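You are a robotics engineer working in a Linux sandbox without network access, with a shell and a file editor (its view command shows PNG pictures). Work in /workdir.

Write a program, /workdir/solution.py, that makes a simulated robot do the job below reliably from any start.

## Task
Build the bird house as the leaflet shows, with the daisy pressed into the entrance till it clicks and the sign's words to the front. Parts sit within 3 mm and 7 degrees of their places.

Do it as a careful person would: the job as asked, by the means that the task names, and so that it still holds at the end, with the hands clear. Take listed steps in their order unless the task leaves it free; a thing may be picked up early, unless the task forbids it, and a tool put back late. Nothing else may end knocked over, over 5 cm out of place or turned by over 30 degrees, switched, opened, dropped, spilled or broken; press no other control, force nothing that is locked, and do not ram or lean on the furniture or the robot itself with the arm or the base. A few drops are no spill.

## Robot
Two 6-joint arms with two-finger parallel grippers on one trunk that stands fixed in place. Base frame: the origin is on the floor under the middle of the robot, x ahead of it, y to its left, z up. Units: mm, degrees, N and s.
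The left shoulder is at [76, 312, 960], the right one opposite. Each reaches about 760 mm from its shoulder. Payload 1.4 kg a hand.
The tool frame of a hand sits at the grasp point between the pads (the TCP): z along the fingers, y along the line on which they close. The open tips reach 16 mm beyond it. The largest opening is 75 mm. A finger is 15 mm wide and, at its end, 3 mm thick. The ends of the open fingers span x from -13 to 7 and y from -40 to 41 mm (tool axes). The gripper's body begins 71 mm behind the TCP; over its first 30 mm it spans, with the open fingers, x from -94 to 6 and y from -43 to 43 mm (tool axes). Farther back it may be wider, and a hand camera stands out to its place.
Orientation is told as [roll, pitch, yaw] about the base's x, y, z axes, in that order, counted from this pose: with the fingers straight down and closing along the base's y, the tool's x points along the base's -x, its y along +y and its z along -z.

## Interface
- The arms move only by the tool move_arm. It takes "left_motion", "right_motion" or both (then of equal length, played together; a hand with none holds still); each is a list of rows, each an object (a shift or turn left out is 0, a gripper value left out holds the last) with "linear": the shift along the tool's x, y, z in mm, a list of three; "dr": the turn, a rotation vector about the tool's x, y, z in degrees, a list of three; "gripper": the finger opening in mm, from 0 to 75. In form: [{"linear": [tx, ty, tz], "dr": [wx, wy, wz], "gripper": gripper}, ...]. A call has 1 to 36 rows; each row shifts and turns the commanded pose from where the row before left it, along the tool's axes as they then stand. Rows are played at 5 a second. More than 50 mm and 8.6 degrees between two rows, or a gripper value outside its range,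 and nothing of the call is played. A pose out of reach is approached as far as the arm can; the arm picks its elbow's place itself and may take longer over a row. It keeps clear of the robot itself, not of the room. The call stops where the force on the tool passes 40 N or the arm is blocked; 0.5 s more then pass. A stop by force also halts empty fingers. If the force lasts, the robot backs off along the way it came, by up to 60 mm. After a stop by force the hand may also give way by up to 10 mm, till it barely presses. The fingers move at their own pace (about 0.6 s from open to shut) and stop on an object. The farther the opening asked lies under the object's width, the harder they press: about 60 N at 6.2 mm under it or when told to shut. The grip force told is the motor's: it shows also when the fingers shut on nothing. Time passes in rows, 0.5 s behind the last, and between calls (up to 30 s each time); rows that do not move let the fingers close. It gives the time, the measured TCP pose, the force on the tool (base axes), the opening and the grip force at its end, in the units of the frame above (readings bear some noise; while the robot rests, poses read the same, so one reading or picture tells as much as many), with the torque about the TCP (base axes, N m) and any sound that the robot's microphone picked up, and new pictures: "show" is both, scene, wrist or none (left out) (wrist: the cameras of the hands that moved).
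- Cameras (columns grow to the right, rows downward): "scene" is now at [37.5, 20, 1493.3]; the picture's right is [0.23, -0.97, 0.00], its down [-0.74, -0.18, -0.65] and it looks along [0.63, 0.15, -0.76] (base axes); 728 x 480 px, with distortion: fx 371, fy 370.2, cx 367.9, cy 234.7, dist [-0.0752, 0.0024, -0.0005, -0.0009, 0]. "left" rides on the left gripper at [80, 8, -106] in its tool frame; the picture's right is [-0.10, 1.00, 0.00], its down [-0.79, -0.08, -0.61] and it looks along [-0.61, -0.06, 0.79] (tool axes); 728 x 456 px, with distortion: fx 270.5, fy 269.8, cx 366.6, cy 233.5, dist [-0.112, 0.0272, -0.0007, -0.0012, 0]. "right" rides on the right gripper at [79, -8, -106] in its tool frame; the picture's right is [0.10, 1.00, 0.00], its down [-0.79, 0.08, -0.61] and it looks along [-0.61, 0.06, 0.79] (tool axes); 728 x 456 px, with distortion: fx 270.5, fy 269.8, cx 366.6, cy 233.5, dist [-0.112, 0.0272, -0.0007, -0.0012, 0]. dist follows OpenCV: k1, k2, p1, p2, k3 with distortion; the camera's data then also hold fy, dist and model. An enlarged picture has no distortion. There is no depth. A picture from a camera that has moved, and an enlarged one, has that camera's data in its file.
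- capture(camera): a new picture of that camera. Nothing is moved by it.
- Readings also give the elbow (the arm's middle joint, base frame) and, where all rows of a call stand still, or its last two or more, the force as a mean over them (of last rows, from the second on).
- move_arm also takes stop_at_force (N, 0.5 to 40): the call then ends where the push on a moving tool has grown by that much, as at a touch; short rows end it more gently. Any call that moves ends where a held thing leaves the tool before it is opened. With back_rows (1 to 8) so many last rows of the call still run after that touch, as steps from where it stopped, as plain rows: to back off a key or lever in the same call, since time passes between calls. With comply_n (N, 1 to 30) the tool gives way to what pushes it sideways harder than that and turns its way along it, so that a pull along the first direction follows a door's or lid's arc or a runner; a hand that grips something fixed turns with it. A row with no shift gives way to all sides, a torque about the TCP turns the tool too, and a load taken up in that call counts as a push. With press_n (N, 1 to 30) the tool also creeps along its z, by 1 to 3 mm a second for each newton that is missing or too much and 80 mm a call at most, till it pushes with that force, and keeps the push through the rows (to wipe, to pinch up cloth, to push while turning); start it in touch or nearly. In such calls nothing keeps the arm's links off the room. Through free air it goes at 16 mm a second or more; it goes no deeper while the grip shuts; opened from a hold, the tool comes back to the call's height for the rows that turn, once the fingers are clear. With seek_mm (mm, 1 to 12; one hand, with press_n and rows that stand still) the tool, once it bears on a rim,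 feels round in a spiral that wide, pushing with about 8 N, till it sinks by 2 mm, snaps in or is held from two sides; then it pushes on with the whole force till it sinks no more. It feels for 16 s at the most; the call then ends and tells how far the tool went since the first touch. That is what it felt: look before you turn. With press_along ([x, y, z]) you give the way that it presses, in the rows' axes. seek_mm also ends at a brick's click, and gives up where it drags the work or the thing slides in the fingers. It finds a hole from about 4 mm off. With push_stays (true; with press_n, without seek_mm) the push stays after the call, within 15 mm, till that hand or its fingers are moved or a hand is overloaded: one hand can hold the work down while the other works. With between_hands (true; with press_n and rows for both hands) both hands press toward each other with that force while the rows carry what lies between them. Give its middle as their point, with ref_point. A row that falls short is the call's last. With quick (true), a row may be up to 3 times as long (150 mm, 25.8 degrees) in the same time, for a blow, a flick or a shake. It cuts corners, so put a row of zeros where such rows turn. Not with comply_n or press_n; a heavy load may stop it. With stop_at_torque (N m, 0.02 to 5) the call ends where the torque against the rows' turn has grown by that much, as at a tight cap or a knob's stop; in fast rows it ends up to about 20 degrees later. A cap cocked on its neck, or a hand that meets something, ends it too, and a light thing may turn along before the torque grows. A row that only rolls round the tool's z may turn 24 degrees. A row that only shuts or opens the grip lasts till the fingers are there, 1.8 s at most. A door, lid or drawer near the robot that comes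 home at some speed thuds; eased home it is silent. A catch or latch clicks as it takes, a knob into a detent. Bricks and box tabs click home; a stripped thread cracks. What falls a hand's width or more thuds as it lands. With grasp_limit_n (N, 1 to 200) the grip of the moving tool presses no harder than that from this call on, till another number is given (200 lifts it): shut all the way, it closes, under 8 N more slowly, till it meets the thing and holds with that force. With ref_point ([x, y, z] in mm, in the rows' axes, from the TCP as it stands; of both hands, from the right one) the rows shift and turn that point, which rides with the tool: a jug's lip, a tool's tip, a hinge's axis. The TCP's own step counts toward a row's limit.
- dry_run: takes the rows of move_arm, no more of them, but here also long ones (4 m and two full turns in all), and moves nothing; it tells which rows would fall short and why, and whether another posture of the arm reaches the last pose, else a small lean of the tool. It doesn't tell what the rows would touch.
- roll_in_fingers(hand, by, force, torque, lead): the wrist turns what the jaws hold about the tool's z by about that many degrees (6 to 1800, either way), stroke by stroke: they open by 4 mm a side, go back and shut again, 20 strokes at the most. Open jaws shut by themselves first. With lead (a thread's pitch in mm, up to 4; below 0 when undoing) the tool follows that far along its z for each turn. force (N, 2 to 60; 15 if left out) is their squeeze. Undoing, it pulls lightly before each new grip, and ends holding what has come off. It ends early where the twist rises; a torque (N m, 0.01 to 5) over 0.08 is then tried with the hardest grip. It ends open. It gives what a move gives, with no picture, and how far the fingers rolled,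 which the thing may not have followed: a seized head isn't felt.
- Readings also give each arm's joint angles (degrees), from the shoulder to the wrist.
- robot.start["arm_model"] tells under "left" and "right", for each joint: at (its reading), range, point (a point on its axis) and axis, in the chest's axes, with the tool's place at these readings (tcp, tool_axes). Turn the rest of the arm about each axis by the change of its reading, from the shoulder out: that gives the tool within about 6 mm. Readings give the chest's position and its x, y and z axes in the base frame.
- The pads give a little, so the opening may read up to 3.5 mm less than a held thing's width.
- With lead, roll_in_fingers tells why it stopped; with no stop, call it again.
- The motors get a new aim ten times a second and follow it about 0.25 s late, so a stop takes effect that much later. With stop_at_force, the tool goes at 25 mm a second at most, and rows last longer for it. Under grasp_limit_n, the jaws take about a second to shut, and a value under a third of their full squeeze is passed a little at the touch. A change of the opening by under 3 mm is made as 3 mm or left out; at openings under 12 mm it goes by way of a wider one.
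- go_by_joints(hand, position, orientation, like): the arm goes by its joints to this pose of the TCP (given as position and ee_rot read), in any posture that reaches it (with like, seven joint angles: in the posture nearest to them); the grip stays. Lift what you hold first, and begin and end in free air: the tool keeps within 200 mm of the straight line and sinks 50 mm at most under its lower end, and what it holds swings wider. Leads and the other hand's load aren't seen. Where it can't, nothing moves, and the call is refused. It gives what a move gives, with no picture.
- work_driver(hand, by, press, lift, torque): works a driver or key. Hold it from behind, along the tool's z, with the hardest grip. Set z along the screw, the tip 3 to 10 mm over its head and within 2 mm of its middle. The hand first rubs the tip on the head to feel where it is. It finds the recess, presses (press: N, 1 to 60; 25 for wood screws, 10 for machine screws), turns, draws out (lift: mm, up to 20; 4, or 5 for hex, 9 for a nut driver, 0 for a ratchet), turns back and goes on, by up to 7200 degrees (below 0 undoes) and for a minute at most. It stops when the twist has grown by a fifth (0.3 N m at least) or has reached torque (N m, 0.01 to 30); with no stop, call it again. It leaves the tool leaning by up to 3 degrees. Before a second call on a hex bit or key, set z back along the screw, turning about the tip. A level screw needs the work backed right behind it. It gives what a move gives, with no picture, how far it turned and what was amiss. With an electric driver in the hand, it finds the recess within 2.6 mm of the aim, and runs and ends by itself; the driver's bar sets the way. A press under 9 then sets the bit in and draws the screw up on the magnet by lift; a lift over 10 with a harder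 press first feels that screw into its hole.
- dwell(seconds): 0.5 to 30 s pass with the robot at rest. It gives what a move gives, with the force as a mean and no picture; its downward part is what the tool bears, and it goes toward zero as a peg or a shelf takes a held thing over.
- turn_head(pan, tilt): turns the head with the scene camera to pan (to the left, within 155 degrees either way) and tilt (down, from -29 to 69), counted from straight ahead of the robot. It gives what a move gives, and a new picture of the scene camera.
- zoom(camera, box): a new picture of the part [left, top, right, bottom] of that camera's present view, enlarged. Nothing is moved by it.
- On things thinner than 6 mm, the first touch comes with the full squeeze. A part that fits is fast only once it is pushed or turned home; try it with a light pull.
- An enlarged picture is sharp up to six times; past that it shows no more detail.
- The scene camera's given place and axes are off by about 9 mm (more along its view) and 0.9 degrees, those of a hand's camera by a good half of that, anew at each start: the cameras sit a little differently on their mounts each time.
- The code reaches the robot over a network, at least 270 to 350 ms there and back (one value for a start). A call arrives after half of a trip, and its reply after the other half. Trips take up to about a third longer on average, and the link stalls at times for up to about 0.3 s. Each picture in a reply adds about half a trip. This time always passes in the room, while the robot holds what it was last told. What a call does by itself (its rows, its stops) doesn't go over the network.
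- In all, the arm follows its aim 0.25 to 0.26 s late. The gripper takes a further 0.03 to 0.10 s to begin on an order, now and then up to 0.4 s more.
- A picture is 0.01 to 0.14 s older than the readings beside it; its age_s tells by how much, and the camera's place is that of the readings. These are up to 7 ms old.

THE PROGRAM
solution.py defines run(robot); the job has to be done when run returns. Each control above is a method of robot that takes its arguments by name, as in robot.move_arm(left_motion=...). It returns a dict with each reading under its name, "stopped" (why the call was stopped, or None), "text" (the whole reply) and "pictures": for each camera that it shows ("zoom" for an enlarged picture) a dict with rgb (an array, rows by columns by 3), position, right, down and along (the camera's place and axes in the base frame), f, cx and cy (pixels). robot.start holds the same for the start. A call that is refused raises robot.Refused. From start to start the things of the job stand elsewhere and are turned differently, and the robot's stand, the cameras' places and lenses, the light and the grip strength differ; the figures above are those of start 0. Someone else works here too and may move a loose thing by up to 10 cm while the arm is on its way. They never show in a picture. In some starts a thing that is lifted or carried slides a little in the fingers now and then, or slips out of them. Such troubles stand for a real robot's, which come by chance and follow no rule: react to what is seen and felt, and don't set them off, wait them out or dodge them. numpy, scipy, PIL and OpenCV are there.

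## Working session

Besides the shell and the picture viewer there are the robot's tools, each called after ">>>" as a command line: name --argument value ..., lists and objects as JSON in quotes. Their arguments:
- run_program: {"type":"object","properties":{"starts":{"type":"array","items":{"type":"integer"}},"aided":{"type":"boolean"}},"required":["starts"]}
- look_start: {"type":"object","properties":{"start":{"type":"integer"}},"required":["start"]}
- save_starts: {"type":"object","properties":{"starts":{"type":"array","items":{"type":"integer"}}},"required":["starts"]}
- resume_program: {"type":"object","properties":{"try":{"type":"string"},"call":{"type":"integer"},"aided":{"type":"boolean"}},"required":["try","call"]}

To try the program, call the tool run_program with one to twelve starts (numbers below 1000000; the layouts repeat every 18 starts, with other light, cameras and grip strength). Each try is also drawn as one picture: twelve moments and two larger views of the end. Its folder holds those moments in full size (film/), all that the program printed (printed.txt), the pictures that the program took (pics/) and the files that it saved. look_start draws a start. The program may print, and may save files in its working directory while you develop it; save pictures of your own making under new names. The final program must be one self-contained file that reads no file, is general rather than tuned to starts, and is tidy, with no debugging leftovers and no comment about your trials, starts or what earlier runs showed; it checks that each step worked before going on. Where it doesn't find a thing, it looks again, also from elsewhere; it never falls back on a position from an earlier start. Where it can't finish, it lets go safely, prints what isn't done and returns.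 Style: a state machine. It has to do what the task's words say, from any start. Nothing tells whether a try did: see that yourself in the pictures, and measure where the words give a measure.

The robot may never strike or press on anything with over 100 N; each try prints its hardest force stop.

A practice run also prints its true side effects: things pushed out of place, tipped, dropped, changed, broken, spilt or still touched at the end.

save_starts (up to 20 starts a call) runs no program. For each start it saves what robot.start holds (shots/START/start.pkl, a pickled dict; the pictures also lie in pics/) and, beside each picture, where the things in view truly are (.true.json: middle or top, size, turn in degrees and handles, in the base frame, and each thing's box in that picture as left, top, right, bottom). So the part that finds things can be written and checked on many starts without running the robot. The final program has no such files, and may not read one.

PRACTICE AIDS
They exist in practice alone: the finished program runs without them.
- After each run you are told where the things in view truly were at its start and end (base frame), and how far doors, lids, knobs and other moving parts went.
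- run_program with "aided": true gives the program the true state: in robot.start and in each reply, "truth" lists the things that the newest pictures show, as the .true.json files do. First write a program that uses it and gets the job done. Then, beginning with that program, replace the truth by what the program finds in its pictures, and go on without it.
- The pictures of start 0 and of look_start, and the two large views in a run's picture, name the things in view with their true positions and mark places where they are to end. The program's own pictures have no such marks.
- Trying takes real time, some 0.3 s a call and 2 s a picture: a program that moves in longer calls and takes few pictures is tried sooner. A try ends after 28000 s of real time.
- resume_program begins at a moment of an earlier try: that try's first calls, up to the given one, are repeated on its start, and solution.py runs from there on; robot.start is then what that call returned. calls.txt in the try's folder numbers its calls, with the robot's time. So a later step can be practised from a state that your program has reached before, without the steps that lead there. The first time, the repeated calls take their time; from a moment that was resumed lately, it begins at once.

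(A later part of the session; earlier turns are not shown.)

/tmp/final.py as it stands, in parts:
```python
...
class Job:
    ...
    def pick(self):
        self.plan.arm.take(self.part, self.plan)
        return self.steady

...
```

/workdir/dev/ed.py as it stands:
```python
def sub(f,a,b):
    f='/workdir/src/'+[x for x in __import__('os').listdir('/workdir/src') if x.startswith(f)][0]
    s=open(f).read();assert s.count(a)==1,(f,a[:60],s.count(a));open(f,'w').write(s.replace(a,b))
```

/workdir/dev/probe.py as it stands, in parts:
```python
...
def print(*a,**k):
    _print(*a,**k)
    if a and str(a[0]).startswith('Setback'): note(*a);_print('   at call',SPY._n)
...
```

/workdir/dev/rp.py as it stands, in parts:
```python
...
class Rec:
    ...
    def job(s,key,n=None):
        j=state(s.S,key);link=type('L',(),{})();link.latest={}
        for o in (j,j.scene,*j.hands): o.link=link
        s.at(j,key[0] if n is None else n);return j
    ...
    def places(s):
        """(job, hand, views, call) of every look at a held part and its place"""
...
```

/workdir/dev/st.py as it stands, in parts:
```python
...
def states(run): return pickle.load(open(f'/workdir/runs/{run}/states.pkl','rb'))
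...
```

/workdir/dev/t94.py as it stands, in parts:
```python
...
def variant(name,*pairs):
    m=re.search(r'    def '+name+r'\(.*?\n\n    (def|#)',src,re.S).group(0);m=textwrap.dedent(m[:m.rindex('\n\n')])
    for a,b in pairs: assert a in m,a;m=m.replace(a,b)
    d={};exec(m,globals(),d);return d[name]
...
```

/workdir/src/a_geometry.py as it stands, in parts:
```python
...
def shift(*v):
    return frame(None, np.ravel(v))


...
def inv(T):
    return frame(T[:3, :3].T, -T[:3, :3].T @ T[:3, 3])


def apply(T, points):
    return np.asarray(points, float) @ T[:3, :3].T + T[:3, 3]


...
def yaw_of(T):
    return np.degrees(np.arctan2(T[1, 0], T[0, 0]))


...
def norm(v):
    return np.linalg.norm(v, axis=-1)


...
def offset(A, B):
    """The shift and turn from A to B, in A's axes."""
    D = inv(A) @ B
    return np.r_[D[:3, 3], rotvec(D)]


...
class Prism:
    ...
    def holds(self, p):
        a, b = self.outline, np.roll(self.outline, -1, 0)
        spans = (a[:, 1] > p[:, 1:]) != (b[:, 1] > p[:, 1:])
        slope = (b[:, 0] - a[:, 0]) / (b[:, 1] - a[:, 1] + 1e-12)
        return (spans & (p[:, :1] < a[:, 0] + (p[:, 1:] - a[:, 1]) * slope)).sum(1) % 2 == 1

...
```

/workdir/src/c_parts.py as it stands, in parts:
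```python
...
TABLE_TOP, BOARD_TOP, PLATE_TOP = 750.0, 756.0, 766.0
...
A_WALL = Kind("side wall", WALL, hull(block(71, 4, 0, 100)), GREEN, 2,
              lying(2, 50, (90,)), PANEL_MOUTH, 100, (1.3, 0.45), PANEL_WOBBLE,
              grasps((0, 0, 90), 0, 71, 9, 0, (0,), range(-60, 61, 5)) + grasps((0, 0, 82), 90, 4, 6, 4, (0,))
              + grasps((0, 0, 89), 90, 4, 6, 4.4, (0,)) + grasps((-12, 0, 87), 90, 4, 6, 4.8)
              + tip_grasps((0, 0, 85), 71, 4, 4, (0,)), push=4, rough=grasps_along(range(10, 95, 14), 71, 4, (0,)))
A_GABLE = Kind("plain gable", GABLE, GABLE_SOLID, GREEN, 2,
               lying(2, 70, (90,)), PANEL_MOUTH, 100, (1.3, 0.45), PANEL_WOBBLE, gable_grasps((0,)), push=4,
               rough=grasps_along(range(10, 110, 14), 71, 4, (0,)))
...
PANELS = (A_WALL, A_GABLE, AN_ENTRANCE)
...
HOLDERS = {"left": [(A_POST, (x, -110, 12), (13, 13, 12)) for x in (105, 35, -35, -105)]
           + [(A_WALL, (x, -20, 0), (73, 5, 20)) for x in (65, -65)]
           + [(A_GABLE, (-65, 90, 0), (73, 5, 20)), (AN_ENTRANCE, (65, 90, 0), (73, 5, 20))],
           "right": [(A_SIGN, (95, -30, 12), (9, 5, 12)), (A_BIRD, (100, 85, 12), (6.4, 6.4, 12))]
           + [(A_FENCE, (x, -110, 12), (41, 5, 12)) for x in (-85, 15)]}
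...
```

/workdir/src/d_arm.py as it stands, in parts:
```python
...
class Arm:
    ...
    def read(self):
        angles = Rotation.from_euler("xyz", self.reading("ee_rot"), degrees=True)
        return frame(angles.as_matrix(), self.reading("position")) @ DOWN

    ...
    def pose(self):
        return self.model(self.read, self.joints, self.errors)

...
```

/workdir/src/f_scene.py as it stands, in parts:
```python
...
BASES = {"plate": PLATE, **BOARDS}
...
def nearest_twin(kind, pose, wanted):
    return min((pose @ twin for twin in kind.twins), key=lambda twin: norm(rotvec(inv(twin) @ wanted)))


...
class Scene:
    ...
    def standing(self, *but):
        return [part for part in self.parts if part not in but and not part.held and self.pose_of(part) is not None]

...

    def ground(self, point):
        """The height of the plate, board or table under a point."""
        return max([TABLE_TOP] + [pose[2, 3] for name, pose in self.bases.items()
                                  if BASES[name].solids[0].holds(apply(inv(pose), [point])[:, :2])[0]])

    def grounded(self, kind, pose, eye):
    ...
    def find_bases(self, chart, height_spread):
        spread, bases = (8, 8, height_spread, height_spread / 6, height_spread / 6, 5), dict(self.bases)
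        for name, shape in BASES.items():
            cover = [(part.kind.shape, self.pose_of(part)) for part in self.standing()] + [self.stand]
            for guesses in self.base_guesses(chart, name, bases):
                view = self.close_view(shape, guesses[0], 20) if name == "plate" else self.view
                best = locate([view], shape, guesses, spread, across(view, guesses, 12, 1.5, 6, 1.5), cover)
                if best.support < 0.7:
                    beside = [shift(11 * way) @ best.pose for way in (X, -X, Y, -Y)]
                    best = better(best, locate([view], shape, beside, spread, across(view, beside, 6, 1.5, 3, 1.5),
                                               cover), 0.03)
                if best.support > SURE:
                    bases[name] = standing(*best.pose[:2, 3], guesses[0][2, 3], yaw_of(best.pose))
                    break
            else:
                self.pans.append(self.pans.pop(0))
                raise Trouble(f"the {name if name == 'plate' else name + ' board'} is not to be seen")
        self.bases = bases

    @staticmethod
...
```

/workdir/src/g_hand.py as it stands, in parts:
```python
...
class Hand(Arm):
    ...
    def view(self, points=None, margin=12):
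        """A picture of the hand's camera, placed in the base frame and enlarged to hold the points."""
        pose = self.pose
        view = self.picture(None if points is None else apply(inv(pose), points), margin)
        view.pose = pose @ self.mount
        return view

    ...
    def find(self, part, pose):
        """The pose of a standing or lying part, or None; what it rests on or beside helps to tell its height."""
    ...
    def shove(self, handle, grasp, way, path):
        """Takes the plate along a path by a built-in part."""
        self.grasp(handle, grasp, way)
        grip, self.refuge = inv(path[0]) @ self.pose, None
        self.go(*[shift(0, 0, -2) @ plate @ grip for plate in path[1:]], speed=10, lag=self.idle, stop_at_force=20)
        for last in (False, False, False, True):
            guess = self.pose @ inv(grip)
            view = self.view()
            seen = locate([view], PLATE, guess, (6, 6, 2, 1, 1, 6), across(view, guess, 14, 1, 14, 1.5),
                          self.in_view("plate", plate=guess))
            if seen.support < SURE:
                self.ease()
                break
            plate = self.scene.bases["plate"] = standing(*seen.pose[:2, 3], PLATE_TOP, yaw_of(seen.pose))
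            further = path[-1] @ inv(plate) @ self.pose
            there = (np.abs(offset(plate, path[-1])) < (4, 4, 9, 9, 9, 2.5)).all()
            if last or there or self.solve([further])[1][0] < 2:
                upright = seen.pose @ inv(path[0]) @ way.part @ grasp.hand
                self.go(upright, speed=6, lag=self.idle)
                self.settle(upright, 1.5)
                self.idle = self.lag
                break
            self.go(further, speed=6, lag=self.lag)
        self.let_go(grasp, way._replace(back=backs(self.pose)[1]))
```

```bash
cd /workdir && cat src/e_plan.py && sed -n 1,312p src/d_arm.py
```

```text
# ---------------------------------------------------------------- planning clear moves

def finger_balls():
    """Small balls (x, y, z, radius) over both faces of the finger that closes from +y."""
    rows = []
    for z in (16, 12, 7, 1, -6, -14, -23, -33, -45, -57):
        back = np.interp(z, (-55, -33, 16), (-88, -52, -6))
        thick = np.interp(z, (-60, -46, -12, 16), (24, 22, 7.7, 2.5))
        margin = np.interp(z, (-50, 16), (3, 1))
        for x in np.linspace(back, 6, 3 + int((6 - back) / 14)):
            rows += [(x, 0, z, 1), (x, thick, z, margin)]
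    return np.array(rows)


FINGER_BALLS = finger_balls()
TABLE = hull(block(2000, 2400, 700, TABLE_TOP, 800)), np.eye(4)
STAND = hull(block(*2 * STAND_CORNER[:2], 600, STAND_CORNER[2]))
# The leaflet on its stand, the nail lamp and the plants, from the middle between the two boards.
CUSHION = np.sign(oval(2, 2, corners=16)) * np.abs(oval(2, 2, corners=16)) ** 0.5
SCENERY = hull(Prism([(190, TABLE_TOP), (420, TABLE_TOP), (300, 1040)], -220, 230, UPRIGHT),
               Prism(CUSHION * (93, 106) + (146, -578), TABLE_TOP, 795),
               Prism(CUSHION * (83, 90) + (148, -578), 795, 843),
               block(400, 900, TABLE_TOP, 1050, 540, -700))


def hand_balls(opening):
    finger = FINGER_BALLS + (0, opening / 2, 0, 0)
    return np.concatenate([finger, finger * (1, -1, 1, 1), BODY_BALLS])


def arm_balls(arm, joints, balls):
    """The hand's balls and those of the forearm, for rows of joint readings."""
    return with_forearm(balls, *arm.forward(np.reshape(joints, (-1, 6)))[:2])


class Room:
    """What stands in the way: shapes at their poses, and the balls of the other arm."""

    FAR = 36.0

    def __init__(self, things, balls=None):
        self.solids, self.balls = [(solid, inv(pose)) for shape, pose in things for solid in shape.solids], balls

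    def gap(self, balls):
        """For each row of balls the least distance to anything."""
        flat = balls.reshape(-1, 4)
        gap = np.full(len(flat), self.FAR)
        reach = flat[:, 3:] + self.FAR
        for solid, back in self.solids:
            p = apply(solid.back @ back, flat[:, :3])
            near = (p + reach > (*solid.outline.min(0), solid.low)) & (p - reach < (*solid.outline.max(0), solid.high))
            near = np.flatnonzero(near.all(1))
            if len(near):
                gap[near] = np.minimum(gap[near], solid.depth(apply(back, flat[near, :3])) - flat[near, 3])
        if self.balls is not None:
            for ball in self.balls:
                gap = np.minimum(gap, norm(flat[:, :3] - ball[:3]) - flat[:, 3] - ball[3])
        return gap.reshape(balls.shape[:-1]).min(-1)


def route(arm, goal, room, balls, margin):
    """True poses that lead the hand clear to the goal, by way of raised postures where needed; or None."""
    (end,), (slack,) = arm.solve([goal])
    ends = np.array([arm.joints, end])
    end_gaps, end_places = room.gap(arm_balls(arm, ends, balls)), arm.forward(ends)[0][:, :3, 3]
    if slack < margin / 6 or end_gaps[1] < -4:
        return None
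    legs, least_slack = {}, min(arm.chain.room(ends).min(), 2) - 1

    def leg(a, b):
        if (a, b) not in legs:
            steps = int(np.abs(np.subtract(a, b) * (3, 3, 2, 1.5, 1.5, 1)).max() / 7) + 2
            joints = np.linspace(a, b, steps)
            away = norm(arm.forward(joints)[0][:, None, :3, 3] - end_places)
            needed = np.minimum(margin, (end_gaps - 1.5 + 0.15 * away).min(1))
            free = arm.chain.room(joints).min() > least_slack
            legs[a, b] = joints[1:] if free and (room.gap(arm_balls(arm, joints, balls)) >= needed).all() else None
        return legs[a, b]

    def climbs(joints):
        """Chains of postures that lead up from one, straight at first or not, each with its cost."""
        (lifted,), (room_left,) = arm.solve(shift(0, 0, 50) @ arm.forward(joints[None])[0])
        for cost, chain in [(0, [joints]), (12, [joints, lifted])][:1 + (room_left > 2)]:
            yield cost, list(map(tuple, chain))
            for lift, fold in itertools.product((4, 9, 15, 24, 35), (0, 18)):
                yield cost + lift + fold, list(map(tuple, chain + [arm.chain.raised(chain[-1], lift, fold)]))

    for _, stations in sorted((a + b, up + down[::-1]) for (a, up), (b, down) in itertools.product(*map(climbs, ends))):
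        pairs = list(zip(stations, stations[1:]))
        if all(leg(*pair) is not None for pair in sorted(pairs, key=lambda pair: norm(np.subtract(*pair)))):
            return [pose for pair in pairs for pose in arm.forward(leg(*pair))[0]][:-1] + [goal]
    return None


Way = collections.namedtuple("Way", "cost part back")
Plan = collections.namedtuple("Plan", "cost arm grasp pick place goal")
PICK_PLAY, PLACE_PLAY, RISE, HOVER = 14, 8, 35, 18


def opening_for(grasp, play):
    return min(75, grasp.width + play)


def backs(hand, length=45.0):
    """The shifts by which an open hand may leave a part: along its fingers, more upward, or straight up."""
    return [unit(up * Z - hand[:3, 2]) * length for up in (0, 1.5, 50)]


def shows_mouth(arm, kind, grasp):
    """Whether the hand's camera sees the mouth of a part that is held so, and what is beyond it."""
    return arm.sees(grasp.hand, kind.mouth).all() and arm.sees(grasp.hand, kind.mouth - 20 * Z).any()


@functools.cache
def usable_grasps(arm, kind, rough=False):
    """The grasps at which the open hand is clear of the part itself; but for the rough ones, those to put it in by."""
    own = Room([(kind.solid, np.eye(4))])
    chosen = kind.grasps + kind.rough if rough else [g for g in kind.grasps if shows_mouth(arm, kind, g)]
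    return [g for g in chosen if own.gap(placed(hand_balls(opening_for(g, PICK_PLAY)), g.hand))[0] > 0]


def screened(arm, kind, grasp, part, room):
    """Whether things hide the mouth of a part at this pose from the camera of the hand that holds it."""
    eye = (part @ grasp.hand @ arm.mount)[:3, 3]
    lines = [np.linspace((*point, 4), (*eye, 4), 24)[2:] for point in apply(part, kind.mouth)]
    return (room.gap(np.array(lines)) < 0).all()


def ways(arm, kind, chosen, pose, out, room, play, twins=None, sink=0):
    """For each chosen grasp that works with the part at this pose, its best Way.

    The shift out frees the part. With sink, the part is to be put in that deep there.
    """
    options = [(grasp, pose @ twin) for grasp in chosen for twin in twins or kind.twins
               if (pose @ twin @ grasp.hand)[2, 2] < 0.4]
    if not options:
        return {}
    hands = np.array([shift(0, 0, 2 * grasp.low) @ part @ shift(0, 0, grasp.shortfall(sink)) @ grasp.hand
                      for grasp, part in options])
    joints, slack = arm.solve(hands)
    clear = (slack > 3) & (room.gap(arm_balls(arm, joints, BODY_BALLS)) > 0.5)
    options, hands = list(itertools.compress(options, clear)), hands[clear]
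    if not options:
        return {}
    stations = np.array([[hand] + [shift(out * share) @ part @ grasp.hand for share in (0.5, 1)]
                         + [shift(back * share) @ hand for back in backs(hand) for share in (0.3, 0.6, 1)]
                         for (grasp, part), hand in zip(options, hands)])
    joints, slack = arm.solve(stations.reshape(-1, 4, 4))
    found = {}
    for (grasp, part), hand, joints, slack in zip(options, hands, joints.reshape(-1, 12, 6), slack.reshape(-1, 12)):
        if slack[:3].min() < 3:
            continue
        balls = arm_balls(arm, joints, hand_balls(opening_for(grasp, play)))
        gap = room.gap(balls)
        gap[3:][Room([(kind.solid, part)]).gap(balls[3:]) <= 0] = 0
        blind = 3 if sink and screened(arm, kind, grasp, part @ shift(0, 0, sink + 4), room) else 0
        stretched = max(0, 45 - joints[:3, 2].min()) / 15 if sink else 0
        for n, back in enumerate(backs(hand)):
            used = [0, 1, 2, 3 + 3 * n, 4 + 3 * n, 5 + 3 * n]
            if slack[used].min() > 3 and gap[used].min() > 0.5:
                cost = 8 / slack[used].min() + 4 / (1 + gap[used].min()) + 0.3 * abs(n - (grasp.width > 66))
                cost += blind + stretched
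                if grasp not in found or cost < found[grasp].cost:
                    found[grasp] = Way(cost, part, back)
    return found


def pick_ways(arm, part, chosen, room):
    """The ways in which the arm can take a part; of a part that it holds, the one in which it has it."""
    if part.held:
        return {arm.present_grasp(): Way(0, None, None)} if arm.part is part else {}
    return ways(arm, part.kind, chosen, part.pose, part.out, room, PICK_PLAY)


def place_ways(arm, kind, chosen, goal, room, play=PLACE_PLAY):
    """For a part that is in the hand already it has to do if some of its mouth is in view."""
    chosen = [grasp for grasp in chosen if not goal.sink or shows_mouth(arm, kind, grasp)
              or arm.part and arm.sees(grasp.hand, kind.mouth).any()]
    return ways(arm, kind, chosen, goal.pose, goal.out, room, play, sink=goal.sink)


def best_plan(arm, picks, places, goal):
    return min((Plan(grasp.cost + picks[grasp].cost + places[grasp].cost + goal.cost, arm, grasp, picks[grasp],
                     places[grasp], goal) for grasp in picks if grasp in places), key=cost_of, default=None)


def cost_of(option):
    return np.inf if option is None else option.cost


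def direct_plan(arms, part, goal, room):
    """The best way to take a part to its goal with one grasp; or None."""
    best = None
    for arm in arms:
        usable = usable_grasps(arm, part.kind)
        for first in range(0, 1 if part.held else len(usable), 16):
            if cost_of(best) < usable[first].cost + goal.cost + 1:
                break
            picks = pick_ways(arm, part, usable[first:first + 16], room)
            best = min(best, best_plan(arm, picks, place_ways(arm, part.kind, picks, goal, room), goal), key=cost_of)
    return best


def detour_plan(arms, part, goal, stops, room):
    """The first leg of a way to the goal on which the part is put down and taken anew, once or twice; or None."""
    def at(place, play):
        return {arm: place_ways(arm, part.kind, usable_grasps(arm, part.kind), place, room, play) for arm in arms}

    def leg(picks, places, end):
        return min((best_plan(arm, picks[arm], places[arm], end) for arm in arms), key=cost_of)

    picks = {arm: pick_ways(arm, part, usable_grasps(arm, part.kind, True), room) for arm in arms}
    at_goal = at(goal, PLACE_PLAY)
    if not any(picks.values()) or not any(at_goal.values()):
        return None
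    at_stops = [at(stop, PICK_PLAY) for stop in stops]
    firsts = [leg(picks, {arm: place_ways(arm, part.kind, picks[arm], stop, room) for arm in arms}, stop)
              for stop in stops]
    onward = [cost_of(leg(found, at_goal, goal)) for found in at_stops]
    totals = np.add(list(map(cost_of, firsts)), onward)
    if not np.isfinite(totals).any():
        totals = np.array([first.cost + min([cost_of(leg(found, other, stop)) + cost for stop, other, cost
                                             in zip(stops, at_stops, onward) if cost < np.inf], default=np.inf)
                           if first else np.inf for first, found in zip(firsts, at_stops)])
    return firsts[totals.argmin()]._replace(cost=totals.min()) if np.isfinite(totals).any() else None


# ---------------------------------------------------------------- arms

JOINTS = [0, 1, 3, 4, 5, 6]
STIFFNESS = np.array([80, 80, 80, 15, 10, 10])  # N m per radian
FINEST = 5.0  # pixels per mm, beyond which no picture is enlarged
STAND_CORNER = np.array([142, 423, 894])
BODY_BALLS = np.array([(x, y, z, 11) for x in np.linspace(-87, -1, 6) for y in np.linspace(-36, 36, 5)
                       for z in (-68, -94)]
                      + [(-44, 0, -120, 50), (-44, 0, -160, 55), (90, 0, -118, 28), (60, 0, -122, 16),
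                         (30, 0, -125, 16)])


def placed(balls, poses):
    """Balls (x, y, z, radius) at each of several poses."""
    poses = np.array(poses).reshape(-1, 4, 4)
    centres = balls[:, :3] @ poses[:, :3, :3].swapaxes(1, 2) + poses[:, None, :3, 3]
    return np.concatenate([centres, np.broadcast_to(balls[:, 3:], centres.shape[:2] + (1,))], 2)


def with_forearm(balls, tools, points):
    """A hand's balls and those of its forearm, for tool poses and the joints' points that go with them."""
    share = np.linspace(0, 1, 5)[:, None]
    forearm = points[:, 2:3] * (1 - share) + points[:, 3:4] * share
    return np.concatenate([placed(balls, tools), np.concatenate([forearm, np.full((len(tools), 5, 1), 52)], 2)], 1)


class Chain:
    """The joints of one arm."""

    def __init__(self, model, chest):
        self.rest = np.array(model["at"])[JOINTS]
        self.range = np.array(model["range"])[JOINTS]
        self.points = np.array(model["point"])[JOINTS] + chest
        self.axes = unit(np.array(model["axis"])[JOINTS])
        self.tool = frame(Rotation.from_matrix(np.array(model["tool_axes"]).T).as_matrix(), model["tcp"] + chest)
        self.skews = np.array([np.cross(np.eye(3), axis) for axis in self.axes])
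        self.squares = self.skews @ self.skews

    def forward(self, joints):
        """Tool poses, and the joints' points and axes, for rows of joint angles."""
        angles = np.radians(joints - self.rest)[..., None, None]
        turns = np.eye(3) + np.sin(angles) * self.skews + (1 - np.cos(angles)) * self.squares
        links = np.tile(np.eye(4), (len(joints), 6, 1, 1))
        links[..., :3, :3] = turns
        links[..., :3, 3] = self.points - np.einsum("njab,jb->nja", turns, self.points)
        for k in range(1, 6):
            links[:, k] = links[:, k - 1] @ links[:, k]
        points = np.einsum("njab,jb->nja", links[..., :3, :3], self.points) + links[..., :3, 3]
        return links[:, 5] @ self.tool, points, np.einsum("njab,jb->nja", links[..., :3, :3], self.axes)

    def solve(self, poses):
        """Joint angles for tool poses, and how far each misses its pose."""
        poses = np.array(poses).reshape(-1, 4, 4)
        side = self.axes[0, 2]
        away = poses[:, :3, 3] - self.points[0]
        heading = np.degrees(np.arctan2(away[:, 1], away[:, 0]))
        twist = wrap(np.degrees(np.arctan2(-poses[:, 0, 1], poses[:, 1, 1])) - heading)
        joints = np.tile([0.0, 50.0, 75.0, 35.0, 90.0, 0.0], (len(poses), 1))
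        joints[:, 0], joints[:, 5] = side * heading, -side * twist
        for _ in range(16):
            tools, points, axes = self.forward(joints)
            miss = np.c_[poses[:, :3, 3] - tools[:, :3, 3],
                         200 * Rotation.from_matrix(poses[:, :3, :3] @ tools[:, :3, :3].swapaxes(1, 2)).as_rotvec()]
            if norm(miss).max() < 0.05:
                break
            slopes = np.concatenate([np.cross(axes, tools[:, None, :3, 3] - points), 200 * axes], 2)
            step = np.degrees(np.linalg.solve(slopes @ slopes.swapaxes(1, 2) + 40 * np.eye(6),
                                              slopes @ miss[..., None]))[..., 0]
            joints += step * np.minimum(1, 25 / (np.abs(step).max(1, keepdims=True) + 1e-9))
        return joints, norm(miss)

    def ends(self, joints):
        """The upper ends of the joints' ways; the wrist's comes earlier the farther the upper arm leans out."""
        return self.range[:, 1] - joints[..., 1:2].clip(0) * (0, 0, 0, 0.19, 0, 0)

    def room(self, joints):
        """What is left to the ends of the joints' ways, to the stretched arm and to the robot's own stand."""
        balls = with_forearm(BODY_BALLS, *self.forward(joints)[:2])
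        to_stand = norm((np.abs(balls[..., :3]) - STAND_CORNER).clip(0)) - balls[..., 3] - 10
        return np.c_[joints - self.range[:, 0], self.ends(joints) - joints, (joints[:, 2] - 15) / 2, to_stand].min(1)

    def raised(self, joints, lift, fold):
        """A higher posture, and with fold one that is nearer to the shoulder."""
        joints = joints + (0, -lift - fold, fold, lift, 0, 0)
        return joints.clip(self.range[:, 0] + 5, self.ends(joints) - 5)


SIDEWAYS = frame(np.array([Y, Z, X]).T)
FINGER_FACE = np.array([(0.6, 14.7), (2.55, 14.7), (7.7, -12.7), (22.15, -46.5), (0.6, -46.5)])
FINGER_MARKS = {side: Shape([], [mark(FINGER_FACE * (side, 1), 6.0, SIDEWAYS)], 1.0) for side in (-1, 1)}
FINGER_PROFILE = np.array([(-0.7, 17), (3.5, 17), (9, -12), (24.5, -47), (26, -62), (1, -62)])
FINGER_BLADE = np.array([(7, 17), (-7, 17), (-52, -33), (-88, -55), (-88, -62), (7, -62)])
FINGERS = {side: Shape([Prism(FINGER_PROFILE * (side, 1), -6, 7, SIDEWAYS), slab(FINGER_BLADE, 4, 1.5 * side)], (), 50)
           for side in (-1, 1)}
PALM = Shape([block(102, 90, -90, -59, -43)], (), 50)


def finger_rim(points):
    return (points[:, 2] > -45) & ((np.abs(points[:, 1]) > 1) | (points[:, 2] > 14.6))


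class Arm:
    """One arm with its hand and camera. It learns where the hand truly is from what that camera sees.

    The unknowns are six joint offsets, six joint gains, a shift of the shoulder and a shift and turn of the tool.
    """

    SPREAD = np.r_[1.3, 1, 1, 3, 3, 3, [0.5] * 6, 12, 12, 4, [2.5] * 3, [0.4] * 3]
    NOISE = np.r_[[0.9] * 3, [0.18] * 3]

    def __init__(self, link, name):
        start = link.robot.start
        self.link, self.name, self.side = link, name, 1 if name == "left" else -1
        self.chain = Chain(start["arm_model"][name], np.array(start["chest position"]))
        self.shoulder = self.chain.points[0]
        self.lens = View(start["pictures"][name])
        self.mount = inv(self.read) @ self.lens.pose
        self.errors, self.covariance = np.zeros(len(self.SPREAD)), np.diag(self.SPREAD ** 2)
        self.aim = self.read

    def reading(self, key):
        return self.link.latest[f"{self.name}_{key}"]

    @property
    def read(self):
        angles = Rotation.from_euler("xyz", self.reading("ee_rot"), degrees=True)
        return frame(angles.as_matrix(), self.reading("position")) @ DOWN

    @property
    def joints(self):
        return np.array(self.reading("joint angles"))[JOINTS]

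    @property
    def gap(self):
        return self.reading("finger_gap")

    @property
    def force(self):
        return np.array(self.reading("force"))

    @property
    def pose(self):
        return self.model(self.read, self.joints, self.errors)

    @property
    def lag(self):
        """Where the aim lies, seen from the hand."""
        return inv(self.read) @ self.aim

    def bent(self, joints, errors):
        return joints + errors[:6] + errors[6:12] * (joints - (0, 40, 70, 50, 90, 0)) / 50

    def model(self, read, joints, errors):
        plain, true = self.chain.forward(np.array([joints, self.bent(joints, errors)]))[0]
        return shift(errors[12:15]) @ true @ inv(plain) @ read @ nudge(errors[15:])

    def forward(self, joints):
        """True tool poses, and the joints' points and axes, for rows of joint readings."""
        tools, points, axes = self.chain.forward(self.bent(joints, self.errors))
        return shift(self.errors[12:15]) @ tools @ nudge(self.errors[15:]), points + self.errors[12:15], axes

    def solve(self, goals):
        """Joint readings for true poses, and for each the room that the arm has left there."""
        joints, miss = self.chain.solve(shift(-self.errors[12:15]) @ np.array(goals) @ inv(nudge(self.errors[15:])))
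        joints = 2 * joints - self.bent(joints, self.errors)
        return joints, np.where(miss < 1, self.chain.room(joints), -20 - miss)

    def reads_for(self, goals):
        """The readings at which the hand is truly at the goals."""
        joints = self.solve(goals)[0]
        return [read @ inv(self.model(read, q, self.errors)) @ goal
                for goal, q, read in zip(goals, joints, self.chain.forward(joints)[0])]

    def strain(self, force):
        """The lead of the aim at which the soft joints exert a force and no twist."""
        joints = self.joints
        tools, points, axes = self.forward(joints[None])
        levers = (tools[0, :3, 3] - points[0]) / 1000
        bend = np.degrees(np.cross(axes[0], levers) @ force / STIFFNESS)
        here, there = self.chain.forward(np.array([joints, joints + bend]))[0]
        return inv(here) @ there

    def learn(self, pose, doubt):
        """Takes in that the hand has been seen at this pose; the doubt scales the noise of that sighting."""
        read, joints = self.read, self.joints
        for _ in range(2):
            guess = self.model(read, joints, self.errors)
            slopes = np.array([offset(guess, self.model(read, joints, self.errors + step)) / 0.1
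                               for step in np.eye(len(self.errors)) * 0.1]).T
            spread = slopes @ self.covariance @ slopes.T + np.diag(2 * (doubt * self.NOISE) ** 2)
            gain = self.covariance @ slopes.T @ np.linalg.inv(spread)
            self.errors = self.errors + gain @ offset(guess, pose)
            self.covariance = self.covariance - gain @ slopes @ self.covariance
        self.covariance += np.diag((0.02 * self.SPREAD) ** 2)

    def cover(self, pose):
        """What of the hand, at a pose, may hide things from a camera."""
        return [(FINGERS[s], pose @ shift(0, s * self.gap / 2, 0)) for s in (-1, 1)] + [(PALM, pose)]

    def sees(self, pose, points):
        """Which points lie in the camera's view while the hand is at a pose."""
        return self.lens.inside(self.lens.pixels(apply(inv(pose @ self.mount), points)), 14)

    def picture(self, points=None, margin=12):
        """A picture, placed in the tool's frame; enlarged so that it holds the points (in that frame) if given."""
        if points is None:
            view = self.link.capture(self.name)
        else:
            view = self.link.enlarge(self.name, self.lens, apply(inv(self.mount), points), margin)
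        view.pose = self.mount
        return view

    def calibrate(self):
        """Finds where the camera sits on the hand, from the outline of the fingers at two openings."""
        items, given = [], self.mount
        for opening in (20, 75):
            self.grip(opening)
            view = self.picture([(6, y, z) for y in (-45, 45) for z in (16, -30)])
            items += [(view, FINGER_MARKS[s], lambda v, at=shift(0, s * self.gap / 2, 0):
                       given @ inv(nudge(v)) @ inv(given) @ at, (), finger_rim) for s in (-1, 1)]
        fit = Fit(items, [5, 5, 8, 0.4, 0.4, 0.4])
        fit.search(grid((11, 0.6), (11, 0.6), (18, 1.5), None, None, None), 2.4).refine((12, 8, 5, 3, 2, 2))
        if fit.support > 0.5:
            self.mount = given @ nudge(fit.value)
        return fit.support > 0.5

    def rows(self, reads, speed):
        """Rows that take the aim through poses, starting and ending gently."""
        poses = [self.aim] + list(reads)
        lengths = [max(norm(d[:3]) / speed, norm(d[3:]) / min(7.5, speed / 3.5), 1e-6)
                   for d in map(offset, poses[:-1], poses[1:])]
        counts = np.maximum(1, np.ceil(lengths)).astype(int)
        steps = []
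        for k, count in enumerate(counts):
            marks = list(np.arange(1, count + 1) / count)
            if k == 0 and lengths[k] > 0.9:
                marks.insert(0, 0.35 / count)
            if k == len(counts) - 1 and lengths[k] > 0.9:
                marks.insert(-1, 1 - 0.3 / count)
            steps += [between(poses[k], poses[k + 1], share) for share in marks]
        return steps

    def motion(self, steps):
        return [{"linear": d[:3].tolist(), "dr": d[3:].tolist()} for d in map(offset, [self.aim] + steps, steps)]

    def play(self, steps, opening=None, **options):
        """Takes the aim through these poses, one to a row where it can. Tells whether nothing stopped it."""
        steps = [between(a, b, (k + 1) / count) for a, b in zip([self.aim] + steps, steps)
                 for count in [1 + int(max(norm(offset(a, b).reshape(2, 3)) / (48, 8.3)))] for k in range(count)]
        for first in range(0, len(steps), 36):
            part = steps[first:first + 36]
            rows = self.motion(part)
            if opening is not None:
                rows[0]["gripper"] = float(opening)
            reply = self.link.call("move_arm", **{f"{self.name}_motion": rows}, **options)
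            cut = reply["stopped"] is not None or "out of reach" in reply["text"]
            self.aim = self.read if cut else part[-1]
            if cut:
                return False
        return True

    def grip(self, opening, **options):
        self.play([self.aim], opening, **options)

    def go(self, *goals, speed=30, lag=np.eye(4), **options):
        """Moves through true poses, allowing for a lag."""
        return self.play(self.rows([read @ lag for read in self.reads_for(goals)], speed), **options)

    def settle(self, goal, within=1.0):
        """Corrects the aim until the hand is at the goal, but does not force it there. Gives what it misses by."""
        wanted, first = self.reads_for([goal])[0], self.aim
        for _ in range(5):
            miss = offset(self.read, wanted)
            aim = self.aim @ nudge(miss * (1.0 if norm(miss[:3]) > 3 else 0.75))
            if norm(miss.reshape(2, 3)).max() < within or norm((aim - first)[:3, 3]) > 9:
                break
            self.play(self.rows([aim], 10))
        return norm((self.read - wanted)[:3, 3])


class Link:
    """The line to the robot; it keeps the latest readings."""

    def __init__(self, robot):
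        self.robot, self.latest = robot, dict(robot.start)

    def call(self, control, **arguments):
        try:
            reply = getattr(self.robot, control)(**arguments)
        except self.robot.Refused as refusal:
            raise Trouble(f"the robot refused a call ({refusal})") from refusal
        if "left_position" in reply:
            self.latest = reply
        return reply

    def capture(self, camera):
        return View(self.call("capture", camera=camera)["pictures"][camera])

    def enlarge(self, camera, lens, points, margin):
        """An enlarged picture that holds the points, which are given in the camera's axes."""
        pixels = lens.pixels(points)
        size = np.array([lens.width, lens.height])
        low, high = (pixels.min(0) - margin).clip(0, size), (pixels.max(0) + margin).clip(0, size)
        finest = lens.focal[0] / max(np.median(points[:, 2]), 100) / FINEST
        half = size * max(((high - low) / size).max(), 1 / 6, finest) / 2
        if half[0] > 0.42 * size[0]:
            return self.capture(camera)
        middle = ((low + high) / 2).clip(half, size - half)
        box = [int(round(v)) for v in (*(middle - half), *(middle + half))]
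        return View(self.call("zoom", camera=camera, box=box)["pictures"]["zoom"])
```

```bash
cd /workdir && cat > /tmp/e1.py <<'P'
exec(open('/workdir/dev/ed.py').read())
sub('f_scene','''    def ground(self, point):
        """The height of the plate, board or table under a point."""
        return max([TABLE_TOP] + [pose[2, 3] for name, pose in self.bases.items()
                                  if BASES[name].solids[0].holds(apply(inv(pose), [point])[:, :2])[0]])
''','''    def base_under(self, point):
        return next((name for name, pose in self.bases.items()
                     if BASES[name].solids[0].holds(apply(inv(pose), [point])[:, :2])[0]), None)

    def ground(self, point):
        """The height of the plate, board or table under a point."""
        name = self.base_under(point)
        return self.bases[name][2, 3] if name else TABLE_TOP

    def move_bases(self, poses):
        """Notes new poses of bases; the loose parts on them go along."""
        for part in self.standing():
            if part.step is None and (name := self.base_under(part.pose[:3, 3])) in poses:
                part.pose = poses[name] @ inv(self.bases[name]) @ part.pose
        self.bases = {**self.bases, **poses}
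''')
sub('f_scene','''is not to be seen")
        self.bases = bases
''','''is not to be seen")
        self.move_bases(bases)
''')
sub('g_hand','''            plate = self.scene.bases["plate"] = standing(*seen.pose[:2, 3], PLATE_TOP, yaw_of(seen.pose))
''','''            plate = standing(*seen.pose[:2, 3], PLATE_TOP, yaw_of(seen.pose))
            self.scene.move_bases({"plate": plate})
''')
P
python /tmp/e1.py; cat dev/dv.py | head -30; cat dev/st.py; ls runs | tail -60 | tr '\n' ' '
```

```text
import sys,glob,json,pickle,time
for f in sorted(glob.glob('/workdir/src/*.py')):
    exec(compile(open(f).read(),f,'exec'))
np.set_printoptions(precision=2,suppress=True,linewidth=170)
def load(p):
    p=p[:-4] if p.endswith('.png') else p
    d=json.load(open(p+'.json'));d['rgb']=cv2.imread(p+'.png')[...,::-1].copy();return View(d)
def draw(view,things,cover=(),s=1,im=None,color=(0,0,255)):
    if im is None: im=cv2.resize(view.rgb[...,::-1],None,fx=s,fy=s,interpolation=cv2.INTER_CUBIC)
    for sh,T in things:
        o=Outline(view,sh,T,cover)
        for p in o.pixels:
            q=(p+.5)*s-.5
            cv2.circle(im,(int(q[0]*16),int(q[1]*16)),10,color,-1,cv2.LINE_AA,4)
    return im
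def sheet(ims,cols=2,name='v',size=None):
    size=size or ims[0].shape[1::-1]
    ims=[cv2.resize(i,size,interpolation=cv2.INTER_AREA) for i in ims]
    ims+=[np.zeros_like(ims[0])]*(-len(ims)%cols)
    cv2.imwrite(f'/workdir/dev/{name}.png',np.vstack([np.hstack(ims[i:i+cols]) for i in range(0,len(ims),cols)]))
def start(i): return pickle.load(open(f'/workdir/shots/{i}/start.pkl','rb'))
def truth(i):
    out={}
    for cam in ('scene','left','right'):
        for th in json.load(open(f'/workdir/shots/{i}/pics/000_{cam}.true.json'))['things']:
            if th['centre'] not in [t['centre'] for t in out.get(th['name'],[])]: out.setdefault(th['name'],[]).append(th)
    return out
def asview(d):
    v=View.__new__(View);v.__dict__.update(d);return v
# load pickled job states offline
import io,zlib
class _Un(pickle.Unpickler):
    def persistent_load(s,i):
        return {'K':lambda:[k for k in KN.values() if k.name==i[1:]][0],'L':lambda:s.link,'T':lambda:globals()[i[1:]],'N':lambda:None}[i[0]]()
def states(run): return pickle.load(open(f'/workdir/runs/{run}/states.pkl','rb'))
def state(S,key):
    u=_Un(io.BytesIO(zlib.decompress(S[key])));u.link=None;return u.load()
def sigma(arm,q):
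    read=arm.chain.forward(q[None])[0][0];g=arm.model(read,q,arm.errors)
    J=np.array([offset(g,arm.model(read,q,arm.errors+s))/0.1 for s in np.eye(21)*0.1]).T
    return np.sqrt(np.diag(J@arm.covariance@J.T))
040_start169 040_start170 040_start171 040_start172 040_start173 040_start174 040_start175 040_start176 040_start177 041_start200 041_start201 041_start202 041_start203 041_start204 041_start205 041_start206 041_start207 041_start208 041_start209 041_start210 041_start211 042_start212 042_start213 042_start214 042_start215 042_start216 042_start217 042_start218 042_start219 042_start220 042_start221 042_start222 042_start223 043_start224 043_start225 043_start226 043_start227 043_start228 043_start229 043_start230 043_start231 043_start232 043_start233 043_start234 043_start235 044_start236 044_start237 044_start238 044_start239 044_start240 044_start241 044_start242 044_start243 044_start244 044_start245 044_start246 044_start247 045_start242 046_start242 047_start242 
```

```bash
cd /workdir && cat > dev/t95.py <<'P'
# find() variants on recorded picks of upright panels
exec(open('/workdir/dev/t94.py').read().split("if __name__")[0])
import os,copy
V={'now':variant('find'),'y1':variant('find',('1.2 if anchored else 3, 1, 1, 3)','1.2 if anchored else 3, 1, 1, 1)')),
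   'y05':variant('find',('1.2 if anchored else 3, 1, 1, 3)','1.2 if anchored else 3, 1, 1, .5)'))}
rows=[]
for d in sorted(sum((glob.glob('/workdir/runs/'+p+'*') for p in sys.argv[1:]),[])):
    run=d.split('/')[-1]
    if not os.path.exists(d+'/states.pkl'): continue
    R=Rec(run);keys=[k for k in R.keys if k[1]!='held']
    for k,key in enumerate(keys[:-1]):
        if key[1]!='pick': continue
        try: j=R.job(key)
        except Exception as e: break
        if j.part.kind not in PANELS or j.part.pose[2,2]<.9: continue
        ns=[n for n in range(key[0]+1,keys[k+1][0]+1) if n in R.files][:2]
        s=f'{run} {key[0]} {j.part.kind.name[:5]}';row=[]
        for name,f in V.items():
            j=R.job(key,ns[0]);h=j.plan.arm;it=iter(ns);h.view=lambda *a,h=h,it=it:R.view(h,next(it))
            got=[];tn=h.take_note
            h.take_note=lambda *a:(got.append(tn(*a)),got[-1])[1]
            LAST.clear();P=f(h,j.part,j.plan.pick.part)
            if P is None: s+=' None';row.append((np.nan,)*4);continue
            base=got[0] if got else j.scene.bases['left']
            hold=min((shift(p) for k_,p,_ in HOLDERS['left'] if k_ is j.part.kind),key=lambda T:norm((base@T-P)[:3,3]))
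            o=offset(nearest_twin(A_WALL,base@hold,P)@shift(0,0,100),P@shift(0,0,100))
            sup=[x.support for x in LAST if x.pose is P][0]
            row.append((o[0],o[1],o[5],sup))
            s+=f' | {name} {sup:.2f} xy {o[:2].round(1)} yaw {o[5]:.1f}'
        rows.append((j.part.kind.name,row))
        if abs(row[0][2])>.9: print(s,flush=True)
for kn in ('side wall','plain gable','entrance gable'):
    a=np.array([r for n,r in rows if n==kn]);print(kn,len(a))
    for i,name in enumerate(V): print('  ',name,'mean',np.nanmean(a[:,i],0),'sd',np.nanstd(a[:,i],0),'max',np.nanmax(np.abs(a[:,i]),0),'minsup',np.nanmin(a[:,i,3]))
P
(python dev/t95.py 042 > /tmp/o1 2>&1 &  python dev/t95.py 040 044 > /tmp/o2 2>&1; wait); cat /tmp/o1 /tmp/o2
```

```text
042_start212 376 plain | now 0.71 xy [0.2 0.8] yaw 1.4 | y1 0.74 xy [0.3 0.7] yaw 0.2 | y05 0.70 xy [0.3 0.6] yaw -0.1
042_start213 352 plain | now 0.72 xy [0.2 0.8] yaw 1.3 | y1 0.67 xy [0.3 0.6] yaw -0.0 | y05 0.67 xy [0.3 0.6] yaw -0.1
042_start214 331 plain | now 0.68 xy [0.3 0.6] yaw 1.6 | y1 0.67 xy [0.5 0.4] yaw 0.0 | y05 0.67 xy [0.5 0.4] yaw -0.0
042_start220 319 plain | now 0.73 xy [0.2 0.8] yaw 1.5 | y1 0.72 xy [0.3 0.7] yaw 0.2 | y05 0.67 xy [0.3 0.7] yaw -0.0
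042_start223 369 plain | now 0.75 xy [0.2 0.9] yaw 1.3 | y1 0.74 xy [0.3 0.9] yaw 0.0 | y05 0.75 xy [0.4 0.9] yaw -0.1
side wall 24
   now mean [0.02 0.04 0.04 0.91] sd [0.56 0.29 0.11 0.07] max [1.   0.71 0.3  0.97] minsup 0.6625160104576034
   y1 mean [0.02 0.04 0.02 0.91] sd [0.56 0.29 0.08 0.07] max [0.99 0.71 0.2  0.97] minsup 0.6698033038624388
   y05 mean [ 0.03  0.06 -0.    0.91] sd [0.55 0.26 0.06 0.07] max [0.99 0.57 0.19 0.97] minsup 0.6624196520723629
plain gable 12
   now mean [0.01 0.46 0.76 0.74] sd [0.45 0.49 0.59 0.07] max [1.3  0.9  1.62 0.87] minsup 0.6497301872718252
   y1 mean [0.07 0.39 0.05 0.73] sd [0.48 0.47 0.11 0.07] max [1.29 0.87 0.24 0.86] minsup 0.641442993165845
   y05 mean [ 0.07  0.38 -0.09  0.72] sd [0.48 0.47 0.05 0.07] max [1.29 0.87 0.15 0.85] minsup 0.6479586239632836
entrance gable 12
   now mean [ 0.73 -0.1   0.21  0.89] sd [0.14 0.3  0.19 0.03] max [0.95 0.55 0.68 0.92] minsup 0.8328357255558442
   y1 mean [ 0.73 -0.1   0.12  0.9 ] sd [0.14 0.3  0.12 0.03] max [0.95 0.56 0.37 0.92] minsup 0.8329070609852808
   y05 mean [ 0.73 -0.11  0.02  0.89] sd [0.14 0.29 0.06 0.03] max [0.95 0.55 0.11 0.93] minsup 0.832846856651102
040_start167 461 plain | now 0.73 xy [0.3 0.7] yaw 1.7 | y1 0.74 xy [0.5 0.6] yaw 0.0 | y05 0.74 xy [0.5 0.6] yaw 0.0
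040_start172 354 plain | now 0.79 xy [0.  0.8] yaw 1.4 | y1 0.76 xy [0.1 0.8] yaw 0.3 | y05 0.75 xy [0.1 0.8] yaw 0.0
040_start176 342 plain | now 0.76 xy [0.1 0.9] yaw 1.3 | y1 0.73 xy [0.3 0.8] yaw 0.2 | y05 0.73 xy [0.3 0.7] yaw -0.1
044_start239 338 plain | now 0.67 xy [0.3 0.7] yaw 1.7 | y1 0.66 xy [0.5 0.5] yaw -0.0 | y05 0.66 xy [0.6 0.5] yaw -0.1
044_start241 375 plain | now 0.65 xy [0.1 0.1] yaw 1.3 | y1 0.69 xy [ 0.3 -0.6] yaw -0.0 | y05 0.70 xy [ 0.3 -0.6] yaw -0.1
044_start243 422 plain | now 0.90 xy [-0.2  1. ] yaw 1.0 | y1 0.84 xy [-0.1  0.9] yaw 0.4 | y05 0.83 xy [-0.1  0.8] yaw 0.1
044_start244 336 plain | now 0.74 xy [-0.5  0.7] yaw 1.5 | y1 0.70 xy [-0.4  0.4] yaw 0.3 | y05 0.71 xy [-0.4  0.4] yaw 0.0
044_start245 1008 side  | now 0.67 xy [-24. -43.] yaw -88.2 | y1 0.61 xy [-23.9 -44.1] yaw -88.0 | y05 0.55 xy [-23.9 -44.1] yaw -87.8
side wall 45
   now mean [-0.54 -0.77 -1.94  0.89] sd [ 3.59  6.39 13.01  0.08] max [24.03 43.01 88.24  0.97] minsup 0.637038681736869
   y1 mean [-0.54 -0.79 -1.94  0.88] sd [ 3.57  6.55 12.97  0.08] max [23.92 44.11 88.    0.97] minsup 0.6054949691660093
   y05 mean [-0.53 -0.79 -1.95  0.88] sd [ 3.57  6.55 12.94  0.09] max [23.88 44.09 87.81  0.97] minsup 0.5532962634231539
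plain gable 17
   now mean [-0.    0.64  0.78  0.8 ] sd [0.34 0.26 0.58 0.09] max [0.78 0.97 1.74 0.92] minsup 0.654879694382813
   y1 mean [0.06 0.55 0.08 0.79] sd [0.38 0.34 0.13 0.09] max [0.78 0.93 0.38 0.93] minsup 0.660430213926784
   y05 mean [ 0.06  0.53 -0.05  0.79] sd [0.38 0.34 0.07 0.09] max [0.78 0.92 0.17 0.93] minsup 0.6617329352455233
entrance gable 15
   now mean [ 0.78 -0.19  0.18  0.9 ] sd [0.13 0.27 0.17 0.02] max [1.   0.68 0.58 0.94] minsup 0.8683912204048276
   y1 mean [ 0.78 -0.19  0.1   0.9 ] sd [0.13 0.27 0.12 0.02] max [1.   0.67 0.35 0.94] minsup 0.865702393264941
   y05 mean [ 0.78 -0.2   0.02  0.9 ] sd [0.13 0.26 0.08 0.02] max [1.   0.68 0.15 0.94] minsup 0.8682076872252429
```

```bash
cd /workdir && cat > dev/t96.py <<'P'
exec(open('/workdir/dev/t94.py').read().split("if __name__")[0])
import os
V={'now':variant('sight_held'),'near2':variant('sight_held',('4 if kind.rolls else 0.8','4 if kind.rolls else 2')),'near15':variant('sight_held',('4 if kind.rolls else 0.8','4 if kind.rolls else 1.4'))}
rows=[]
for d in sorted(sum((glob.glob('/workdir/runs/'+p+'*') for p in sys.argv[1:]),[])):
    run=d.split('/')[-1];R=Rec(run)
    for j,h,views,n in R.places():
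        if h.part and h.part.kind in PANELS and h.taken_by.width>8:
            fh=h.first_hold;row=[];s=f'{run} {n} {h.part.kind.name[:5]}'
            for name,f in V.items():
                h.first_hold=fh;LAST.clear()
                try: f(h,views)
                except Trouble as t: s+=' T'
                o=offset(inv(h.taken_by.hand),h.hold);sup=max(x.support for x in LAST);row.append(np.r_[o,sup]);s+=f' | {name} {sup:.2f} {o.round(1)}'
            h.first_hold=fh;rows.append((h.part.kind.name,row))
            if h.part.kind is not A_GABLE and np.abs(row[0]-row[1]).max()>.7: print(s,flush=True)
for kn in ('side wall','plain gable','entrance gable'):
    a=np.array([r for n,r in rows if n==kn]);print(kn,len(a))
    for i,name in enumerate(V): print('  ',name,'mean',a[:,i].mean(0),'sd',a[:,i].std(0))
P
(python dev/t96.py 042_start21 > /tmp/o1 2>&1 &  python dev/t96.py 042_start22 040_start17[0-4] > /tmp/o2 2>&1; wait); cat /tmp/o1 /tmp/o2
```

```text
side wall 49
   now mean [ 0.03  0.22  0.11  0.06 -0.08  0.1   0.86] sd [0.37 0.87 0.51 0.22 0.22 0.12 0.04]
   near2 mean [ 0.03  0.21  0.1   0.07 -0.09  0.13  0.86] sd [0.38 0.9  0.51 0.3  0.24 0.15 0.04]
   near15 mean [ 0.03  0.21  0.11  0.06 -0.09  0.12  0.86] sd [0.38 0.89 0.51 0.28 0.23 0.14 0.04]
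plain gable 31
   now mean [ 0.27  0.1   0.87  0.05 -0.24 -0.32  0.89] sd [0.65 1.07 1.06 0.93 0.33 0.27 0.04]
   near2 mean [ 0.34 -0.01  0.85 -0.08 -0.26 -0.68  0.93] sd [0.69 1.05 1.06 1.   0.36 0.59 0.03]
   near15 mean [ 0.33  0.    0.86 -0.06 -0.26 -0.65  0.93] sd [0.69 1.04 1.06 0.98 0.36 0.57 0.03]
entrance gable 26
   now mean [-0.1  -0.46  0.5   0.61  0.18  0.13  0.84] sd [0.39 0.71 0.9  0.78 0.21 0.21 0.05]
   near2 mean [-0.11 -0.48  0.51  0.61  0.19  0.14  0.84] sd [0.4  0.71 0.88 0.73 0.22 0.23 0.05]
   near15 mean [-0.11 -0.5   0.5   0.59  0.19  0.14  0.84] sd [0.4  0.7  0.88 0.7  0.22 0.22 0.05]
042_start223 449 entra | now 0.89 [-0.8  0.6  0.8  3.   0.5  0.1] | near2 0.78 [-0.5 -1.1  0.4  1.4  0.3  0.5] | near15 0.75 [-0.4 -1.6  0.3  0.9  0.2  0.3]
side wall 56
   now mean [-0.11  0.25 -0.17  0.4  -0.02  0.11  0.87] sd [0.41 0.68 0.54 0.96 0.23 0.08 0.05]
   near2 mean [-0.11  0.24 -0.18  0.4  -0.03  0.14  0.86] sd [0.41 0.69 0.53 0.98 0.25 0.09 0.05]
   near15 mean [-0.11  0.24 -0.17  0.4  -0.03  0.13  0.87] sd [0.41 0.69 0.53 0.98 0.25 0.09 0.05]
plain gable 29
   now mean [ 0.57 -0.46  0.79 -0.26 -0.38 -0.15  0.88] sd [1.   0.73 0.7  0.29 0.47 0.33 0.07]
   near2 mean [ 0.64 -0.6   0.73 -0.45 -0.43 -0.43  0.91] sd [1.   0.72 0.67 0.28 0.49 0.73 0.05]
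   near15 mean [ 0.63 -0.58  0.75 -0.41 -0.42 -0.41  0.91] sd [0.99 0.73 0.68 0.29 0.48 0.68 0.05]
entrance gable 22
   now mean [-0.04 -0.03  0.5   0.77  0.16  0.21  0.81] sd [0.36 0.52 0.52 0.91 0.19 0.25 0.06]
   near2 mean [-0.01 -0.1   0.51  0.73  0.14  0.32  0.81] sd [0.34 0.55 0.53 0.77 0.18 0.36 0.05]
   near15 mean [-0.01 -0.12  0.5   0.71  0.14  0.3   0.81] sd [0.34 0.59 0.53 0.76 0.18 0.34 0.05]
```

```bash
cd /workdir && sed -i "s/^V=.*/V={'now':variant('sight_held'),'z2':variant('sight_held',('depth, lean, lean, lean)','depth, lean, lean, 2)')),'xz':variant('sight_held',('depth, lean, lean, lean)','depth, 1.1, lean, 2)'))}/" dev/t96.py && (python dev/t96.py 042_start21 > /tmp/o1 2>&1 &  python dev/t96.py 042_start22 040_start17[0-4] 047 > /tmp/o2 2>&1; wait); cat /tmp/o1 /tmp/o2
```

```text
side wall 49
   now mean [ 0.03  0.22  0.11  0.06 -0.08  0.1   0.86] sd [0.37 0.87 0.51 0.22 0.22 0.12 0.04]
   z2 mean [ 0.03  0.22  0.12  0.07 -0.08  0.11  0.86] sd [0.38 0.87 0.5  0.22 0.22 0.13 0.04]
   xz mean [ 0.03  0.22  0.12  0.06 -0.08  0.12  0.86] sd [0.38 0.87 0.51 0.22 0.23 0.14 0.04]
plain gable 31
   now mean [ 0.27  0.1   0.87  0.05 -0.24 -0.32  0.89] sd [0.65 1.07 1.06 0.93 0.33 0.27 0.04]
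   z2 mean [ 0.34  0.02  0.87  0.02 -0.28 -0.65  0.93] sd [0.69 1.04 1.06 0.93 0.36 0.56 0.03]
   xz mean [ 0.34  0.02  0.87  0.01 -0.27 -0.67  0.93] sd [0.69 1.04 1.06 0.94 0.36 0.58 0.02]
entrance gable 26
   now mean [-0.1  -0.46  0.5   0.61  0.18  0.13  0.84] sd [0.39 0.71 0.9  0.78 0.21 0.21 0.05]
   z2 mean [-0.11 -0.46  0.5   0.61  0.18  0.12  0.84] sd [0.39 0.71 0.9  0.78 0.22 0.22 0.05]
   xz mean [-0.11 -0.46  0.5   0.61  0.18  0.13  0.84] sd [0.4  0.71 0.9  0.78 0.22 0.22 0.05]
side wall 59
   now mean [-0.1   0.27 -0.12  0.4  -0.02  0.11  0.87] sd [0.4  0.67 0.56 0.94 0.22 0.07 0.05]
   z2 mean [-0.1   0.27 -0.12  0.4  -0.02  0.12  0.87] sd [0.4  0.67 0.56 0.94 0.23 0.08 0.05]
   xz mean [-0.1   0.27 -0.12  0.4  -0.02  0.13  0.87] sd [0.4  0.67 0.56 0.94 0.24 0.08 0.05]
plain gable 33
   now mean [ 0.63  0.67  0.88  0.13 -0.39 -0.09  0.86] sd [0.96 3.11 0.7  1.07 0.44 0.35 0.08]
   z2 mean [ 0.66  0.64  0.88  0.11 -0.42 -0.23  0.87] sd [0.95 3.13 0.7  1.08 0.44 0.5  0.08]
   xz mean [ 0.68  0.6   0.88  0.09 -0.43 -0.29  0.89] sd [0.94 3.16 0.69 1.08 0.45 0.69 0.08]
entrance gable 22
   now mean [-0.04 -0.03  0.5   0.77  0.16  0.21  0.81] sd [0.36 0.52 0.52 0.91 0.19 0.25 0.06]
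   z2 mean [-0.02 -0.02  0.51  0.79  0.15  0.27  0.82] sd [0.37 0.52 0.53 0.91 0.2  0.34 0.05]
   xz mean [-0.03 -0.02  0.5   0.79  0.16  0.29  0.82] sd [0.37 0.52 0.53 0.91 0.2  0.35 0.06]
```

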